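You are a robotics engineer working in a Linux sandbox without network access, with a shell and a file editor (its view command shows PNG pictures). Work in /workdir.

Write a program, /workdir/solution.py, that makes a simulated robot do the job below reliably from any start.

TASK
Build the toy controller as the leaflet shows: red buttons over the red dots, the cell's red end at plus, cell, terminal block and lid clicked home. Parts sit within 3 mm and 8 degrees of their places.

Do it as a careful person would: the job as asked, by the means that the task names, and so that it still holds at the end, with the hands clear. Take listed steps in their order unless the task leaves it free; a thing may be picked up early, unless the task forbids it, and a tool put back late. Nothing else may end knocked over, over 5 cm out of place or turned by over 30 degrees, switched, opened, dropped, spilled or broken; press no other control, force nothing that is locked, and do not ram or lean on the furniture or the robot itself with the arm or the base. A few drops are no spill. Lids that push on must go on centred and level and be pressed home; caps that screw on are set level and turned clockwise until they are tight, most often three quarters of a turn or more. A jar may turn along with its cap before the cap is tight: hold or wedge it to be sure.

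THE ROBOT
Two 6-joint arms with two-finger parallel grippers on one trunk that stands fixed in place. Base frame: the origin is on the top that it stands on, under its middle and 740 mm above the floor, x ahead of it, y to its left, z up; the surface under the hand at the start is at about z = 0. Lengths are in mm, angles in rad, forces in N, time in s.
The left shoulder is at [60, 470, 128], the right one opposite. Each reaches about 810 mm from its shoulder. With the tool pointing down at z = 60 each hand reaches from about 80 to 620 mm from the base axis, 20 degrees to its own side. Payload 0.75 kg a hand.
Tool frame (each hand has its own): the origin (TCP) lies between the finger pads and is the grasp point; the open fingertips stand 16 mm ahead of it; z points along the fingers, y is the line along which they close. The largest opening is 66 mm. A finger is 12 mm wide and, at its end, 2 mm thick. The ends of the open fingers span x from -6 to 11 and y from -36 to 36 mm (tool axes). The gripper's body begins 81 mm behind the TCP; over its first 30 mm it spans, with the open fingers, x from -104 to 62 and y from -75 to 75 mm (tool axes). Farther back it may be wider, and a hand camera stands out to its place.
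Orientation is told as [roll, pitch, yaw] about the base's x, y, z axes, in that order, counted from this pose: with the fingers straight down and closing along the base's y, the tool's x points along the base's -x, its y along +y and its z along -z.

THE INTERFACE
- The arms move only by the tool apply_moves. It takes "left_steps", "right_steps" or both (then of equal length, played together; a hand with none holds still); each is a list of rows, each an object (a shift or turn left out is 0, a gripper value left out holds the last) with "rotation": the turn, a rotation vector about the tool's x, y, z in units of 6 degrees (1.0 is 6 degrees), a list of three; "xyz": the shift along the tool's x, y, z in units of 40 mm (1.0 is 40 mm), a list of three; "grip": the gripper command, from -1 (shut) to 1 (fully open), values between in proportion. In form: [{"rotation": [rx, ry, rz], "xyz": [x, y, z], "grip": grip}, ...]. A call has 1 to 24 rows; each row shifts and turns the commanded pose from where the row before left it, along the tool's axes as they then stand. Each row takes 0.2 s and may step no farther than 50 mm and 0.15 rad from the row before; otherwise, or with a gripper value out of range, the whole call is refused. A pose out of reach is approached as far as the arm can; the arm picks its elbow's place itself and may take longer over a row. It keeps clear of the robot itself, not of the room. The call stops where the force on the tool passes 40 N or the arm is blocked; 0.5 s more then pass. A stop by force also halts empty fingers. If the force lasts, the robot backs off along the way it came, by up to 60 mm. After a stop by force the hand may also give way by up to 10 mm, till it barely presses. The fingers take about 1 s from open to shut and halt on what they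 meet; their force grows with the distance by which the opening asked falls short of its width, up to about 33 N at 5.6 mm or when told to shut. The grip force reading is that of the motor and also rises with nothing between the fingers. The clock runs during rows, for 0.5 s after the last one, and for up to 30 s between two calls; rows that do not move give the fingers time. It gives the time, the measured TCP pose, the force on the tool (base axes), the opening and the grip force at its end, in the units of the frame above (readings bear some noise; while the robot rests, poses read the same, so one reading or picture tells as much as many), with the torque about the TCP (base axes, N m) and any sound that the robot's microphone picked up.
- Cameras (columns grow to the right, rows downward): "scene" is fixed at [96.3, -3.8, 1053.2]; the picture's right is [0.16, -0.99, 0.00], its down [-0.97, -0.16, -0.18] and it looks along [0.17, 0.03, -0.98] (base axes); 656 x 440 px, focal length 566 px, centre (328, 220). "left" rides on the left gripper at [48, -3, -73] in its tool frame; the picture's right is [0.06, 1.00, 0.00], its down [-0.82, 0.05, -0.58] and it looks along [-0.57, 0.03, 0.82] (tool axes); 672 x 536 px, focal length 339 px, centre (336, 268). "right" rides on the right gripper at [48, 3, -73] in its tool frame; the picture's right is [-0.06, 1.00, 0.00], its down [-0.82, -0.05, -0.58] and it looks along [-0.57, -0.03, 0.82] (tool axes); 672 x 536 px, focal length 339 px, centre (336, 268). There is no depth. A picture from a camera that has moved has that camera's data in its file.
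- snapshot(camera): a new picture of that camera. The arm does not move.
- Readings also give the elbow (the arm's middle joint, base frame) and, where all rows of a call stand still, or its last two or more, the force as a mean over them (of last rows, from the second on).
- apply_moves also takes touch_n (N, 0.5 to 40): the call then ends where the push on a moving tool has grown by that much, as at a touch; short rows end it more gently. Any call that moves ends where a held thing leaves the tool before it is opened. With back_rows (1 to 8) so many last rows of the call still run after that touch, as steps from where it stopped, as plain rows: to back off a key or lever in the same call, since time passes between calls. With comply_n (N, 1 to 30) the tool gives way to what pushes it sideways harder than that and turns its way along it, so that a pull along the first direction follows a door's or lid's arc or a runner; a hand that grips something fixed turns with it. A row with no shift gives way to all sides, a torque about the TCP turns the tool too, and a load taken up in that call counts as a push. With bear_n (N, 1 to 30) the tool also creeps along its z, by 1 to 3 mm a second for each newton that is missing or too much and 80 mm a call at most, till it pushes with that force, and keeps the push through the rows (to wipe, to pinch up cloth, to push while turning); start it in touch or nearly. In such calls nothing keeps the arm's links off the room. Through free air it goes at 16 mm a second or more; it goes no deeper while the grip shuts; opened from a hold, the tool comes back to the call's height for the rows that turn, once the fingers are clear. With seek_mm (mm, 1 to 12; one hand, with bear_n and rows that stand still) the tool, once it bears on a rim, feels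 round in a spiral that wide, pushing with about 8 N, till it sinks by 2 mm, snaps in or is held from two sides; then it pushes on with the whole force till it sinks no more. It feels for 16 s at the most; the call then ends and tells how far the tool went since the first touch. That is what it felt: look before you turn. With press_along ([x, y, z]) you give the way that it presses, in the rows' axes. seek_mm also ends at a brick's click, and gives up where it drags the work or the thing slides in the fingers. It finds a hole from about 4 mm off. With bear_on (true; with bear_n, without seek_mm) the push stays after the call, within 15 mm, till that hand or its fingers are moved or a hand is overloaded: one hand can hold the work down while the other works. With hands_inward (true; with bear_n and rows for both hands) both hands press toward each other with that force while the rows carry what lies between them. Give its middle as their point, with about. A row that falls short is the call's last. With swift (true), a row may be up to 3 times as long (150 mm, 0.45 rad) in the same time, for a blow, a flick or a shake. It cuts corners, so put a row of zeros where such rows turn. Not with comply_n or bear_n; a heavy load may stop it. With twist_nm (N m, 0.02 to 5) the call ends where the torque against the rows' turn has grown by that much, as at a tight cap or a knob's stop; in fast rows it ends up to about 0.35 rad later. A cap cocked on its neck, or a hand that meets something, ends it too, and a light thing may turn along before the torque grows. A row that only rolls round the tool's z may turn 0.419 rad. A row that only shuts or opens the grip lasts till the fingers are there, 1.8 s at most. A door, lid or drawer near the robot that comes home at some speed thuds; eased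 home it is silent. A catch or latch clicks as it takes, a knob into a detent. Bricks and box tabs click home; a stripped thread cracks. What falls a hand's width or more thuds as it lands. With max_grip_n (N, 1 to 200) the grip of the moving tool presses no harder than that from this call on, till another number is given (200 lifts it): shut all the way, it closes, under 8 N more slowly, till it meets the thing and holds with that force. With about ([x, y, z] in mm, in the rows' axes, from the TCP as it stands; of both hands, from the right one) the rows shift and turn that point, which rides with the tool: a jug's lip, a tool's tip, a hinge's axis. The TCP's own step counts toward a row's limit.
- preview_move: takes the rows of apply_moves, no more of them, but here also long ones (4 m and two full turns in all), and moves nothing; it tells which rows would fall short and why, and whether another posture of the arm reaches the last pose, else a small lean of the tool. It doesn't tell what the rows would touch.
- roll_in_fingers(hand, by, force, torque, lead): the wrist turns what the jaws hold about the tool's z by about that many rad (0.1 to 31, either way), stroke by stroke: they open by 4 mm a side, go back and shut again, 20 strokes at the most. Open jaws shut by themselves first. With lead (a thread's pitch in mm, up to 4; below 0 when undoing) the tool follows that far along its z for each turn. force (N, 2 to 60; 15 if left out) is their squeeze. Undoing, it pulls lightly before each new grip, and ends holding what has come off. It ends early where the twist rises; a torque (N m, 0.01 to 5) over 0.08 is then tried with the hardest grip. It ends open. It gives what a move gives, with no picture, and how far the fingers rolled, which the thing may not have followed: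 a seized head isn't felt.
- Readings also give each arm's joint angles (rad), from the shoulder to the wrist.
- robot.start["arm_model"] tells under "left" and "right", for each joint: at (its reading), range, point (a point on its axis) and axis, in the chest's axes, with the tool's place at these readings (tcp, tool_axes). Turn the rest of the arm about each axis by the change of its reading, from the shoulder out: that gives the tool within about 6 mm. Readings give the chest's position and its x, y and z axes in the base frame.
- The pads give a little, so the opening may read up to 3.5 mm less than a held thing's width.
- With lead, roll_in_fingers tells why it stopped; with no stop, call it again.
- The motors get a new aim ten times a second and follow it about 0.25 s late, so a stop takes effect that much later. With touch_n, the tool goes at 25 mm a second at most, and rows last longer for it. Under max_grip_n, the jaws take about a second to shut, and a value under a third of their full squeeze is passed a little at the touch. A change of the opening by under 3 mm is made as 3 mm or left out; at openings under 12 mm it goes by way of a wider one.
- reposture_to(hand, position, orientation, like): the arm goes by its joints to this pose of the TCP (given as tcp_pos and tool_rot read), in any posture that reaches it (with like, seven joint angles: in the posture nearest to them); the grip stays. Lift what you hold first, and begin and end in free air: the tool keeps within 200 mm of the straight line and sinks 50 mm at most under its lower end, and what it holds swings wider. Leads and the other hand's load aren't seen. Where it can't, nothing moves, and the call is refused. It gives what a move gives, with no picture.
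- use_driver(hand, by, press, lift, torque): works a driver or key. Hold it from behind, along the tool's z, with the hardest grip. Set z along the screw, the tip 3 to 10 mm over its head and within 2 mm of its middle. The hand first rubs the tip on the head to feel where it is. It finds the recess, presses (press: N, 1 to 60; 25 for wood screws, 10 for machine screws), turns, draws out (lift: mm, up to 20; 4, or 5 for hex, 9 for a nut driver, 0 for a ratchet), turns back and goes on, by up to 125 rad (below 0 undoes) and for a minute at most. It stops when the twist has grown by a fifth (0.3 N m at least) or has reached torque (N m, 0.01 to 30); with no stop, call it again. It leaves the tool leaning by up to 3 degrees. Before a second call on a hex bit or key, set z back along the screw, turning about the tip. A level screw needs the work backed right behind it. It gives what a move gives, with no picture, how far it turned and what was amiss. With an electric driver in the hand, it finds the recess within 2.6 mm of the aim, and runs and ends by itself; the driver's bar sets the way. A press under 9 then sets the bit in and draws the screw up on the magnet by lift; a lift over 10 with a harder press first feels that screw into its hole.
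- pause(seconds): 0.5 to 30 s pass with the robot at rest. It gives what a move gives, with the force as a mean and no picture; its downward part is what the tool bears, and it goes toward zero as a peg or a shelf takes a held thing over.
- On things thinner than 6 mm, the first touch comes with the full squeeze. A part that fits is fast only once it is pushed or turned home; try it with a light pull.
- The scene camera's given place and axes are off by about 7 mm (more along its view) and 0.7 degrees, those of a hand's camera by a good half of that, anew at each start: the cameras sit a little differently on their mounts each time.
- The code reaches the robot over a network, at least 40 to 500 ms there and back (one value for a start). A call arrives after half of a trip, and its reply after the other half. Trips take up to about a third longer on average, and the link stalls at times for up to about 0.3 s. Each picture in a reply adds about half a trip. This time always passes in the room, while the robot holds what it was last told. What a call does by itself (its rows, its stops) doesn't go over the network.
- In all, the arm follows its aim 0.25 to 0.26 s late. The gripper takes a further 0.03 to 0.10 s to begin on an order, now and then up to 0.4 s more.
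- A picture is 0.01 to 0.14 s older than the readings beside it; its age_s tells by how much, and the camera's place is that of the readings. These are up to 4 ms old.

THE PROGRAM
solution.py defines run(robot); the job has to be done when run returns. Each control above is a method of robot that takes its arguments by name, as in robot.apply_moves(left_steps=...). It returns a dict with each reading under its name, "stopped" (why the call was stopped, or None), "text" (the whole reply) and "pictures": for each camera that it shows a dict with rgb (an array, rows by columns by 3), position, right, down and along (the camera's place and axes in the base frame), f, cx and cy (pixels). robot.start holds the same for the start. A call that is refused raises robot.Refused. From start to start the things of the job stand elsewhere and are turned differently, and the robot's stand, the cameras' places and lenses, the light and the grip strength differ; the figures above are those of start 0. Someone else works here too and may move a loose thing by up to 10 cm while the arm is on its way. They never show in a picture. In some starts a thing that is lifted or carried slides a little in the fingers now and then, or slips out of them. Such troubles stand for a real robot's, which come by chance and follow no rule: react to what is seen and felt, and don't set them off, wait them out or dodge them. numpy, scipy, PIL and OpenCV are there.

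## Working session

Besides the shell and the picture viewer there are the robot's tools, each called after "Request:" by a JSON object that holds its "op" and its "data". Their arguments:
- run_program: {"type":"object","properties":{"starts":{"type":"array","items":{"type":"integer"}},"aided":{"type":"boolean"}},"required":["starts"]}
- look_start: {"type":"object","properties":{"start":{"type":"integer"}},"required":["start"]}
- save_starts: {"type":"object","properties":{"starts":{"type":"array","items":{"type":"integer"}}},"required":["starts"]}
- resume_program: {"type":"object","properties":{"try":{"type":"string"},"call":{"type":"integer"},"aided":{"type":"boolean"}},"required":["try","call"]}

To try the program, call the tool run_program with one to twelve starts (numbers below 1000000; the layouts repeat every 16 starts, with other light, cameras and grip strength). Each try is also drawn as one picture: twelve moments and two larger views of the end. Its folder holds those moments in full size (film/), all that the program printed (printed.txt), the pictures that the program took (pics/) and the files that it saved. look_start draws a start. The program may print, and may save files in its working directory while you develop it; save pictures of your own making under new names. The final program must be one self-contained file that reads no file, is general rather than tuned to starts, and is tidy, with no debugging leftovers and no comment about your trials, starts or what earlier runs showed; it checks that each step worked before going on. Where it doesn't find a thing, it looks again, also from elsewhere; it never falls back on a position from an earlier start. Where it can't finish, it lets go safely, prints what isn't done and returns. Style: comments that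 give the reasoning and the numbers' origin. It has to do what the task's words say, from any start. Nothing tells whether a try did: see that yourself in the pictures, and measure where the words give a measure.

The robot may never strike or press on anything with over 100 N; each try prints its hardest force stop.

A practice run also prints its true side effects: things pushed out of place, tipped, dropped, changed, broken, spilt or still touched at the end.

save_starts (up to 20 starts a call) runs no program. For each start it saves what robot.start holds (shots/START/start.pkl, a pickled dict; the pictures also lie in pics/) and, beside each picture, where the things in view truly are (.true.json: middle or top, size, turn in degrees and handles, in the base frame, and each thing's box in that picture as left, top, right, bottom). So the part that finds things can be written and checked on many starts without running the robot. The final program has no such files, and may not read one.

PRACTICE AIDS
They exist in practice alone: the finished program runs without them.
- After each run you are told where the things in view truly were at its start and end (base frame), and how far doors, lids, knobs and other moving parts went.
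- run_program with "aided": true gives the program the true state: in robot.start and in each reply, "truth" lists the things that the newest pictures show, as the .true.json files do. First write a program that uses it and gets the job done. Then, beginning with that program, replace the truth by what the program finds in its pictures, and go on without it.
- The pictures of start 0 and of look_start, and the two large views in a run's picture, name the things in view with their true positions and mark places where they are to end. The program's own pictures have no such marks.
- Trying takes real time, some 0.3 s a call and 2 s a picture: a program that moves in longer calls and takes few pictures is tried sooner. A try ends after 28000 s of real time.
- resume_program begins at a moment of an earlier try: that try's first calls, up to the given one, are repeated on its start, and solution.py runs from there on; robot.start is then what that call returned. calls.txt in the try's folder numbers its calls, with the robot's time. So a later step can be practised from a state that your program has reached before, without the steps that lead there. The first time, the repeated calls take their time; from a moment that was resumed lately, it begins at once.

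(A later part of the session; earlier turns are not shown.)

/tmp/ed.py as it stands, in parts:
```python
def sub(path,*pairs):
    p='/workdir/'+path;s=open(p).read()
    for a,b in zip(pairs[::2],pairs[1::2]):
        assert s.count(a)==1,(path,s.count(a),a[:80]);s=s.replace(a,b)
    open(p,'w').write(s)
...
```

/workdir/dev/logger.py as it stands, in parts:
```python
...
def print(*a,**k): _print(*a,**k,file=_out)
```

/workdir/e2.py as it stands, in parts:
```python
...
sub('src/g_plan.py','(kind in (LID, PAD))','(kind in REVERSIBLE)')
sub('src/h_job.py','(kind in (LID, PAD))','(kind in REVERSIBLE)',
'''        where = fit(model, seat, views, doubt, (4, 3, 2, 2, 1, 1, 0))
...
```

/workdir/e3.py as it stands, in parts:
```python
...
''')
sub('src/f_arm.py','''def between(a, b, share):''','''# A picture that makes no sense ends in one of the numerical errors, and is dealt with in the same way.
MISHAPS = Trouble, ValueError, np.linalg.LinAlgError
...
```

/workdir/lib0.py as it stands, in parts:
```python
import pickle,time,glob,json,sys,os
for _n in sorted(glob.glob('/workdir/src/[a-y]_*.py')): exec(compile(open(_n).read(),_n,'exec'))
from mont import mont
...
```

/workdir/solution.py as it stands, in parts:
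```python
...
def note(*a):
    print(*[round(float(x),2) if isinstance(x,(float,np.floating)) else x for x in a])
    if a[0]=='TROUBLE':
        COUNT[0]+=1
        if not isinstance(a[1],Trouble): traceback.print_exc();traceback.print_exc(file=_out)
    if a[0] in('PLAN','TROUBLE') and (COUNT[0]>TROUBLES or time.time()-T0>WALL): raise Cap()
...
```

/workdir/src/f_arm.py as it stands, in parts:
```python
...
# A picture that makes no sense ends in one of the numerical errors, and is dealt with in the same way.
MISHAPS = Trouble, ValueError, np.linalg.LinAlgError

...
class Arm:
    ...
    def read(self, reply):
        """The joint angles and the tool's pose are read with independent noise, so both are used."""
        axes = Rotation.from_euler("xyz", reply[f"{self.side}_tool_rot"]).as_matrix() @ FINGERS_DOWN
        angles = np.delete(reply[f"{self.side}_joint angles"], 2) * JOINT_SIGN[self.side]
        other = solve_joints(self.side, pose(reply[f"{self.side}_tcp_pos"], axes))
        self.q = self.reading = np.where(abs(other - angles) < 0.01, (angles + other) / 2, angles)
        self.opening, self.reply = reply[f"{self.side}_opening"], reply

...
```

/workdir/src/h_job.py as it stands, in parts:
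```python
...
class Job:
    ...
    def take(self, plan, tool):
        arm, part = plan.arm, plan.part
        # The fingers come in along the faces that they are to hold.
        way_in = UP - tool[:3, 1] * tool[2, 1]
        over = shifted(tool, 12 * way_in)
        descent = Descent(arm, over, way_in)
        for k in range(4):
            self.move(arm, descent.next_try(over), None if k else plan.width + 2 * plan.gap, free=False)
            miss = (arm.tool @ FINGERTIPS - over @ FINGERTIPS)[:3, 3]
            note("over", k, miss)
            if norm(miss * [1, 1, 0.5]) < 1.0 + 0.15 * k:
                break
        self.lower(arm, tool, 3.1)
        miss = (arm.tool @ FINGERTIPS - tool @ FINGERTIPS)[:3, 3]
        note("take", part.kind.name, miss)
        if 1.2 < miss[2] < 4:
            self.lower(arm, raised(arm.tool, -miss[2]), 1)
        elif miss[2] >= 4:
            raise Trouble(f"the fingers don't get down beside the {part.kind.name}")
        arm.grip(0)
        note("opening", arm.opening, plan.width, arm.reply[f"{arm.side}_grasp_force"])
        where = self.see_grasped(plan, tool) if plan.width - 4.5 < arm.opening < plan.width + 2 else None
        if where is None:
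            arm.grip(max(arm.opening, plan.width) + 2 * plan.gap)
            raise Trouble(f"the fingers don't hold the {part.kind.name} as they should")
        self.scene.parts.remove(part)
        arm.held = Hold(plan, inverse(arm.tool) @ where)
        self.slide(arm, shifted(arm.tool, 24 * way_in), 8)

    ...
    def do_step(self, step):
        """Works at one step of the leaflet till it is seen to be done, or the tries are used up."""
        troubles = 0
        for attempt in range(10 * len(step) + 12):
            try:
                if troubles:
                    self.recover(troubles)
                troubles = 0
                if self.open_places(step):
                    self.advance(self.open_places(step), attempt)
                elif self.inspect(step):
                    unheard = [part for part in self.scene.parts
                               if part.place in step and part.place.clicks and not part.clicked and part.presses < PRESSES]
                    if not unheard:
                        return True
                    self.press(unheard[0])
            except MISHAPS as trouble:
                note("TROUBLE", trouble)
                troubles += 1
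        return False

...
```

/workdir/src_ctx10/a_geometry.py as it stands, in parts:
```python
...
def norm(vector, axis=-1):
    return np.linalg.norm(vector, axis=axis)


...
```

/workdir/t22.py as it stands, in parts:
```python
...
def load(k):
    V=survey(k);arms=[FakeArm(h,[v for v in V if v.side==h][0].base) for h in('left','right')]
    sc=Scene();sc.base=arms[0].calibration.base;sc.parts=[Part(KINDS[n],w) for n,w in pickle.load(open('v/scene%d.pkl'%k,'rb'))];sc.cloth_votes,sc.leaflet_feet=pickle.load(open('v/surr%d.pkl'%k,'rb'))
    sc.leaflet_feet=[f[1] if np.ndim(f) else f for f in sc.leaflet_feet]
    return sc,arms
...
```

View /workdir/runs/023_start24/film.png

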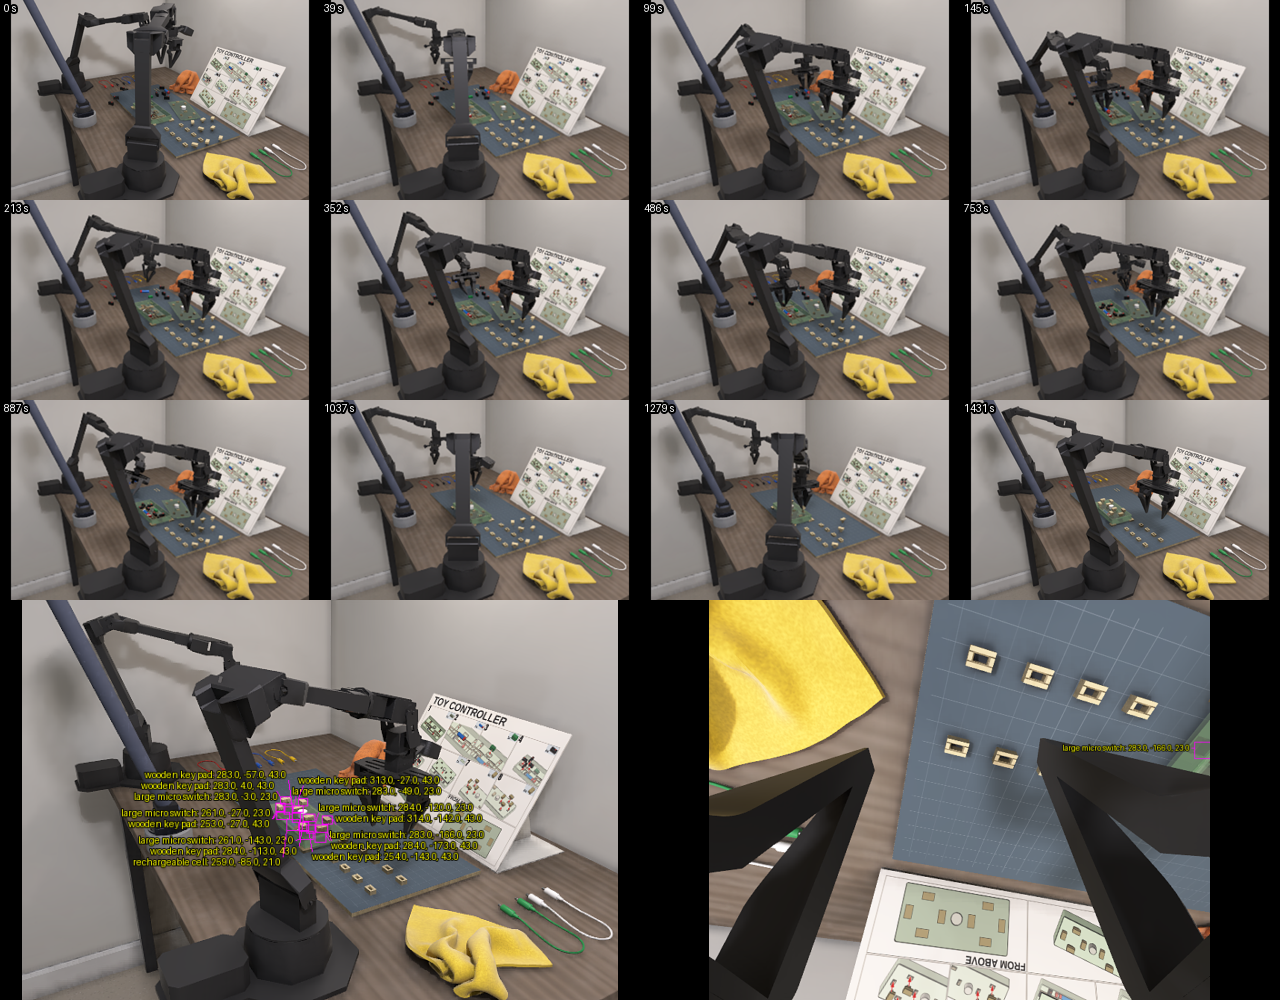

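```bash
cd /workdir; export OMP_NUM_THREADS=1 OPENBLAS_NUM_THREADS=1; grep -v "^   look\|^fixture" runs/023_start24/debug.txt | sed -n 1,75p | sed -E 's/ +/ /g' | cut -c1-130
cat > t84.py <<'E'
# last known truth of cell, terminal, lid and every listed thing (aided logs)
import pickle,sys,numpy as np,glob
for d in sys.argv[1:]:
    L=pickle.load(open(d+'/light.pkl','rb'));last={}
    for nm,k,r in L:
        for t in r.get('truth',[]) if isinstance(r,dict) else []:
            if t.get('centre') is not None and not any(w in t['name'] for w in ('switch','pad')): last[t['name']]=(t['centre'],t.get('yaw'),t.get('tilt'))
    print(d,{k[:18]:v for k,v in last.items()})
E
python3 t84.py runs/023_*
```

```text
found [1, 1, 8, 1, 8]
PLAN cell [-195.26 197.19 18. ] [-0. 0. 1.] 0.95 left cell 2.95 None 82.9 14 0.0
over 0 [-0.11 1.74 1.39]
over 1 [-1.22 -0.12 -0.54]
over 2 [ 0.67 -0.51 0.39]
take cell [-1.78 -2.57 -4.8 ]
opening 12.5 14 33.0
at grasp [ 1.54 0. -4.98 0. -0.01 0. ] -0.43 0.93 1.35
held [-0.05 0.58 0.63 -0. 0.78 0. ] 0.05 False
held [-0.05 0.51 0.71 -0. 0.78 0. ] 0.09 False
align 0 [ 0.3 0.55 2.09 -0. -0.06 0.01] 0.56
held [-0.06 0.48 0.56 -0. 0.88 0. ] 0.07 False
align 1 [ 0.33 1.43 0.03 0.01 -0.26 -0.07] 1.46
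held [ 0.04 0.18 -1.47 -0. -0.69 0. ] -0.02 False
align 2 [-2.07 -0.41 -0.03 0. -0.03 -0.06] 2.06
held [-0.05 0.46 0.59 -0. 0.87 0. ] 0.05 False
align 3 [ 0.38 0.02 1.62 0.01 -0.26 -0.19] 0.42
held [-0.1 0.52 -0.14 -0. 1.56 0. ] 0.11 False
down -1.0 [ 0.9 0.55 8.15 -0.01 -3.95 0.38] [-15.39 -22.76 21.54]
held [-0.04 0.52 -1.42 -0. 0.67 0. ] 0.08 False
held [-0.15 0.41 0.16 -0. 2.24 0. ] 0.11 False
align 0 [ 1.47 1.38 2.13 0. -0.71 -0.06] 1.58
held [-0.15 0.43 0.29 -0. 2.18 0. ] 0.11 False
align 1 [-1. 0.36 -1.25 0.01 0.36 -0.13] 1.05
held [-0.04 0.35 -1.44 -0. 0.67 0. ] 0.06 False
align 2 [-0.49 0.04 3.05 0. -0.07 -0.05] 0.48
held [-0.12 0.43 -0.04 -0. 1.87 0. ] 0.1 False
down -1.0 [ 0.06 0.33 8.09 -0.01 -3.89 0.35] [-16.47 -22.92 21.5 ]
held [-0.1 0.33 -0.61 -0. 1.58 0. ] 0.12 False
held [-0.15 0.31 0.18 -0. 2.28 0. ] 0.1 False
align 0 [ 1.48 0.82 3.33 -0.01 -0.4 0.18] 1.54
held [-0.14 0.36 0.18 -0. 2.17 0. ] 0.13 False
align 1 [-1.41 0.75 0.09 0.01 -0.13 -0.16] 1.4
held [-0.14 0.42 0.24 -0. 2.08 0. ] 0.09 False
align 2 [ 0.72 0.09 0.11 0.02 0.07 -0.27] 0.71
held [-0.14 0.38 0.21 -0. 2.17 0. ] 0.14 False
align 3 [ 0.1 0.86 0.02 -0.01 0.02 0.1 ] 0.91
held [-0.13 0.1 -0.08 -0. 2.04 0. ] 0.04 False
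align 4 [ 0.25 -0.43 -1.73 0.01 0.03 -0.22] 0.52
held [-0.14 0.47 0.24 -0. 2.16 0. ] 0.13 False
down -1.0 [-0.7 0.64 8.14 -0.01 -3.76 0.35] [-17.21 -22.63 21.58]
TROUBLE the cell doesn't go into its holder
held [ 0.02 0.24 1.34 -0. -0.35 0. ] 0.07 True
put down [-0.8 0.62 -1.01]
PLAN cell [-255.33 90.19 17.98] [ 0. -0. 1.] 0.96 left cell 3.35 [-0.37 -0.43 -0.82] 205.2 14 0.0
PLAN cell [-255.52 90.36 17.9 ] [ 0. -0. 1.] 0.94 left cell 3.36 None 212.8 14 0.0
over 0 [ 0.89 0.36 -0.85]
over 1 [-0.22 1.23 1.27]
over 2 [-0.67 1.68 -0.77]
over 3 [-0.29 -0.59 0.54]
take cell [-0.41 0.17 0.21]
opening 12.5 14 32.6
at grasp [-0.17 0. 0.05 0. -0.35 0. ] -0.03 0.96 1.66
held [ 0.03 0.18 0.1 -0. 1.03 0. ] 0.03 False
held [ 0.03 0.23 0.24 -0. 1.25 0. ] 0.06 False
align 0 [ 1.47 1.3 2.98 -0. -0.33 0.01] 1.52
held [ 0.03 -0.07 -0.09 -0. 1.33 0. ] 0.02 False
align 1 [-1.7 -0.45 -4.74 0.01 0.2 -0.1 ] 1.73
held [ 0.03 0.25 0.21 -0. 1.32 0. ] 0.04 False
align 2 [ 1.08 0.03 1.99 -0.02 -0.22 0.25] 1.11
held [ 0.03 0.1 0.1 -0. 1.29 0. ] 0.01 False
align 3 [-0.98 -0.33 -0.79 0.02 0.08 -0.27] 0.99
held [ 0.03 0.18 0.1 -0. 1.27 0. ] 0.04 False
align 4 [ 1.11 -1.4 2. -0.01 -0.06 0.12] 1.45
held [ 0.03 0.21 0.24 -0. 1.36 0. ] 0.05 False
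align 5 [ 0.09 0.74 0.9 -0.01 0.05 0.2 ] 0.82
held [ 0.03 0.25 -0.21 -0. 1.1 0. ] 0.04 False
down -1.0 [-0.59 0.32 4.57 -0.01 -3.76 0.43] [-15.7 -22.92 23.06]
RESULT cell [-0.08 -0.12 2.92 -0. -1.62 -0.41] 0.84 False
press 1.63 [ -0.51 -23.35 30.92]
 TEXT heard: snap
push 10 [ 0.14 -23.16 28.12] 1
RESULT cell [-0.13 0.04 0.54 -0. -0.15 -0.17] 0.92 True
PLAN terminal block [-173.28 84.2 16.55] [ 0. -1. -0.] 0.76 left None 4.42 None 291.6 21.8 49.74
over 0 [ 0.66 -0.83 -0.62]
runs/023_start17 {'rechargeable cell': ([258.0, -85.0, 21.0], -90.0, 11), 'terminal block': ([307.0, -84.0, 22.0], -89.0, 0)}
runs/023_start18 {}
runs/023_start22 {}
runs/023_start23 {'rechargeable cell': ([260.0, -35.0, 21.0], -90.0, 11), 'terminal block': ([308.0, -35.0, 22.0], -90.0, 0)}
runs/023_start24 {}
runs/023_start27 {'rechargeable cell': ([259.0, 16.0, 21.0], -89.0, 11), 'terminal block': ([307.0, 16.0, 22.0], 90.0, 0)}
runs/023_start29 {'rechargeable cell': ([259.0, -35.0, 21.0], -89.0, 11), 'terminal block': ([307.0, -35.0, 22.0], -90.0, 0), 'controller lid': ([415.0, -60.0, 22.0], 98.0, 0)}
runs/023_start30 {}
```

```bash
cd /workdir; python3 - <<'E'
import re,glob,numpy as np
R={}
for f in glob.glob('runs/02[123]_*/debug.txt'):
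    for l in open(f):
        m=re.match(r'take ([a-z ]+) \[(.*)\]',l)
        if m: R.setdefault(m[1],[]).append([float(x) for x in m[2].split()])
for k,v in R.items():
    v=np.array(v);print(k,len(v),'z pct',np.percentile(v[:,2],[0,2,10,50,90,100]).round(1),'xy',np.percentile(np.hypot(v[:,0],v[:,1]),[50,90,100]).round(1))
E
grep -h "^RESULT" runs/023_*/debug.txt | python3 -c "
import sys,re,numpy as np
R={}
for l in sys.stdin:
    m=re.match(r'RESULT (?:left |right )?([a-z ]+?)(?: \d)? \[(.*)\] (\S+) (\w+)',l);R.setdefault(m[1]+m[4],[]).append([float(x) for x in m[2].split()]+[float(m[3])])
for k,v in R.items():
    v=np.array(v);print(k,len(v),'xy',np.percentile(np.hypot(v[:,0],v[:,1]),[50,95,100]).round(1),'z',np.percentile(v[:,2],[0,50,95,100]).round(1),'ang',np.linalg.norm(v[:,3:6],axis=1).max().round(1),'merit',v[:,6].min())
"
```

```text
cell 26 z pct [-4.8 -3.2 -1.2  0.1  1.8  2.4] xy [0.7 1.1 3.1]
terminal block 67 z pct [-2.4 -1.2 -0.9  0.   1.   1.8] xy [0.8 1.6 2.1]
switch 252 z pct [-2.7 -1.9 -1.  -0.   0.7  6.4] xy [0.8 1.5 2.7]
lid 23 z pct [-1.5 -1.4 -0.8 -0.   1.4  2. ] xy [0.8 1.3 1.9]
key pad 214 z pct [-2.2 -1.5 -0.8  0.   0.7  1.9] xy [0.7 1.5 2.7]
cellFalse 8 xy [0.3 0.4 0.4] z [1.1 1.8 3.1 3.1] ang 3.3 merit 0.84
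cellTrue 8 xy [0.1 0.5 0.6] z [0.1 0.5 0.7 0.7] ang 1.6 merit 0.92
terminal blockTrue 8 xy [0.2 0.4 0.4] z [-0.2 -0.1  0.1  0.2] ang 3.2 merit 0.78
switchFalse 96 xy [0.3 0.5 0.8] z [-1.  -0.4  0.2  0.9] ang 0.0 merit 0.68
lidTrue 8 xy [0.1 0.2 0.2] z [-0.7 -0.7 -0.5 -0.5] ang 0.6 merit 0.83
key padFalse 96 xy [0.6 1.5 1.6] z [0.2 0.7 1.1 1.2] ang 3.2 merit 0.89
```

```bash
cd /workdir
cat > build.py <<'E'
import sys,glob,re
parts=sorted(glob.glob('/workdir/src/[a-y]_*.py'))
text=''.join(open(p).read() for p in parts)
if len(sys.argv)==1: text=re.sub(r'(?m)^ *note\(.*\n','',text)
for extra in sys.argv[1:]: text+='\n\n'+open(extra).read()
open('/workdir/solution.py','w').write(text)
compile(text,'solution.py','exec');print(len(text.split('\n')),'lines')
E
cat > /tmp/e.py <<'E'
exec(open('/workdir/ed.py').read())
sub('src/h_job.py','''        if 1.2 < miss[2] < 4:
''','''        if 1.2 < miss[2] < 4 or miss[2] < -3:
''','''                note("TROUBLE", trouble)
''','''                print(f"Trying again, since {trouble}.")
                note("TROUBLE", trouble)
''')
sub('src/f_arm.py','MISHAPS = Trouble, ValueError, np.linalg.LinAlgError','MISHAPS = Trouble, ValueError, IndexError, np.linalg.LinAlgError, cv2.error')
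E
python3 /tmp/e.py; python3 build.py; cp solution.py /tmp/before_tidy.py; awk 'length>120{print FILENAME": "FNR": "length}' solution.py | wc -l; python3 -m pyflakes solution.py 2>&1 | head -3; python3 - <<'E'
import ast,collections,re
src=open('/workdir/solution.py').read();t=ast.parse(src)
words=collections.Counter(re.findall(r'[A-Za-z_]\w*',re.sub(r'#.*','',src)))
for n in ast.walk(t):
    if isinstance(n,(ast.FunctionDef,ast.ClassDef)) and words[n.name]<2 and not n.name.startswith('__'): print('unused',n.name)
for n in t.body:
    if isinstance(n,ast.Assign):
        for x in ast.walk(n.targets[0]):
            if isinstance(x,ast.Name) and words[x.id]<2: print('unused',x.id)
for f in ast.walk(t):
    if isinstance(f,ast.FunctionDef):
        st={x.id for x in ast.walk(f) if isinstance(x,ast.Name) and isinstance(x.ctx,ast.Store)}|{a.arg for a in f.args.args}
        ld={x.id for x in ast.walk(f) if isinstance(x,ast.Name) and isinstance(x.ctx,ast.Load)}
        if st-ld-{'_','self'}: print(f.name,st-ld-{'_','self'})
at=collections.Counter((x.attr,isinstance(x.ctx,ast.Load)) for x in ast.walk(t) if isinstance(x,ast.Attribute))
print([a for (a,l) in at if not l and (a,True) not in at])
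E
grep -v "^ *note(" src/*.py | awk -F: '{l=length($0)-length($1)-1; if(l>120) print}' | cut -c1-200
```

```text
2159 lines
20
python3.13: No module named pyflakes
unused run
['colour', 'rests']
src/e_scene.py:                    for guess in guesses(kind, best.where[:3, 3], views[:2], TUMBLED[::1 + 15 * (kind is CELL)], ground, 6)]
src/e_scene.py:        cloth = cv2.morphologyEx((self.cloth_votes[0] > 3 * self.cloth_votes[1]).view(np.uint8), cv2.MORPH_CLOSE, np.ones((7, 7)))
src/f_arm.py:            "reposture_to", hand=self.side, position=T[:3, 3].tolist(), like=np.insert(aim * JOINT_SIGN[self.side], 2, 0).tolist(),
src/f_arm.py:                rows.append({"xyz": (step[:3, 3] / 40).tolist(), "rotation": (rotvec(step[:3, :3]) / (6 * DEG)).tolist()})
src/f_arm.py:        told = solve_joints(self.side, pose(picture["position"], np.c_[picture["right"], picture["down"], picture["along"]])
src/g_plan.py:SIGHT_POINTS = np.array([(3.5 + 44.5 * k, y * (1 - k), 12 - 85 * k) for k in np.arange(0.2, 1, 0.03) for y in (-8, 8)], np.float32)
src/g_plan.py:        """Each pair of faces is (frame, width, half length, half height, widest angle to its z); the jaws close along y."""
src/g_plan.py:            face = np.array([(x, 0, z) for x in np.arange(0.5 - half_x, half_x) for z in np.arange(0.5 - half_z, half_z)])
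src/g_plan.py:    blocked = room.over(np.array([raised(place.seat, place.depth) for place, _ in goals]), kind.edges, room.heights) < -3
src/h_job.py:            clear = np.minimum(clear, room.over(path, apply(arm.held.in_hand, arm.held.part.kind.edges), room.for_fingers))
src/h_job.py:        axes = np.array([rz(k * 15 * DEG) @ ry(pitch * DEG) @ FINGERS_DOWN for k in range(24) for pitch in range(-45, 46, 15)])
src/h_job.py:            tools[:, :3, :3], tools[:, :3, 3] = axes, point - share * distance * line - axes @ arm.calibration.eye[:3, 3]
src/h_job.py:                    self.look_at([arm], np.array([s * x, y, 15]) + shift, 250 - 20 * (round_ % 3), rot(shift / 150) @ -UP)
src/h_job.py:        hiding = [(part.kind.model, part.where) for part in self.scene.parts if part.place and (part.kind is PAD) == on_lid]
src/h_job.py:        model, doubt = (SWITCH_TOP, [2, 2, 3] + [FIXED] * 3) if part.kind is SWITCH else (part.kind.model, [1, 1, 2, 0.1, 0.1, 0.05])
src/h_job.py:        part.where, seat, merit = self.see_fitted(part, place, views, [(other.kind.model, other.where) for other in neighbours])
src/h_job.py:        return part.clicked or merit > 0.4 and norm(error[:2]) < 2.8 and -2.5 < error[2] < high and norm(error[3:]) < askew
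src/h_job.py:        """Looks at a step's parts from two sides. One that doesn't sit right, nor from two more, counts as loose again."""
src/h_job.py:                views = [self.look_at(self.arms, middle, distance, unit(np.array(sight)), radius=45) for sight in sights]
src/h_job.py:                               if part.place in step and part.place.clicks and not part.clicked and part.presses < PRESSES]
```

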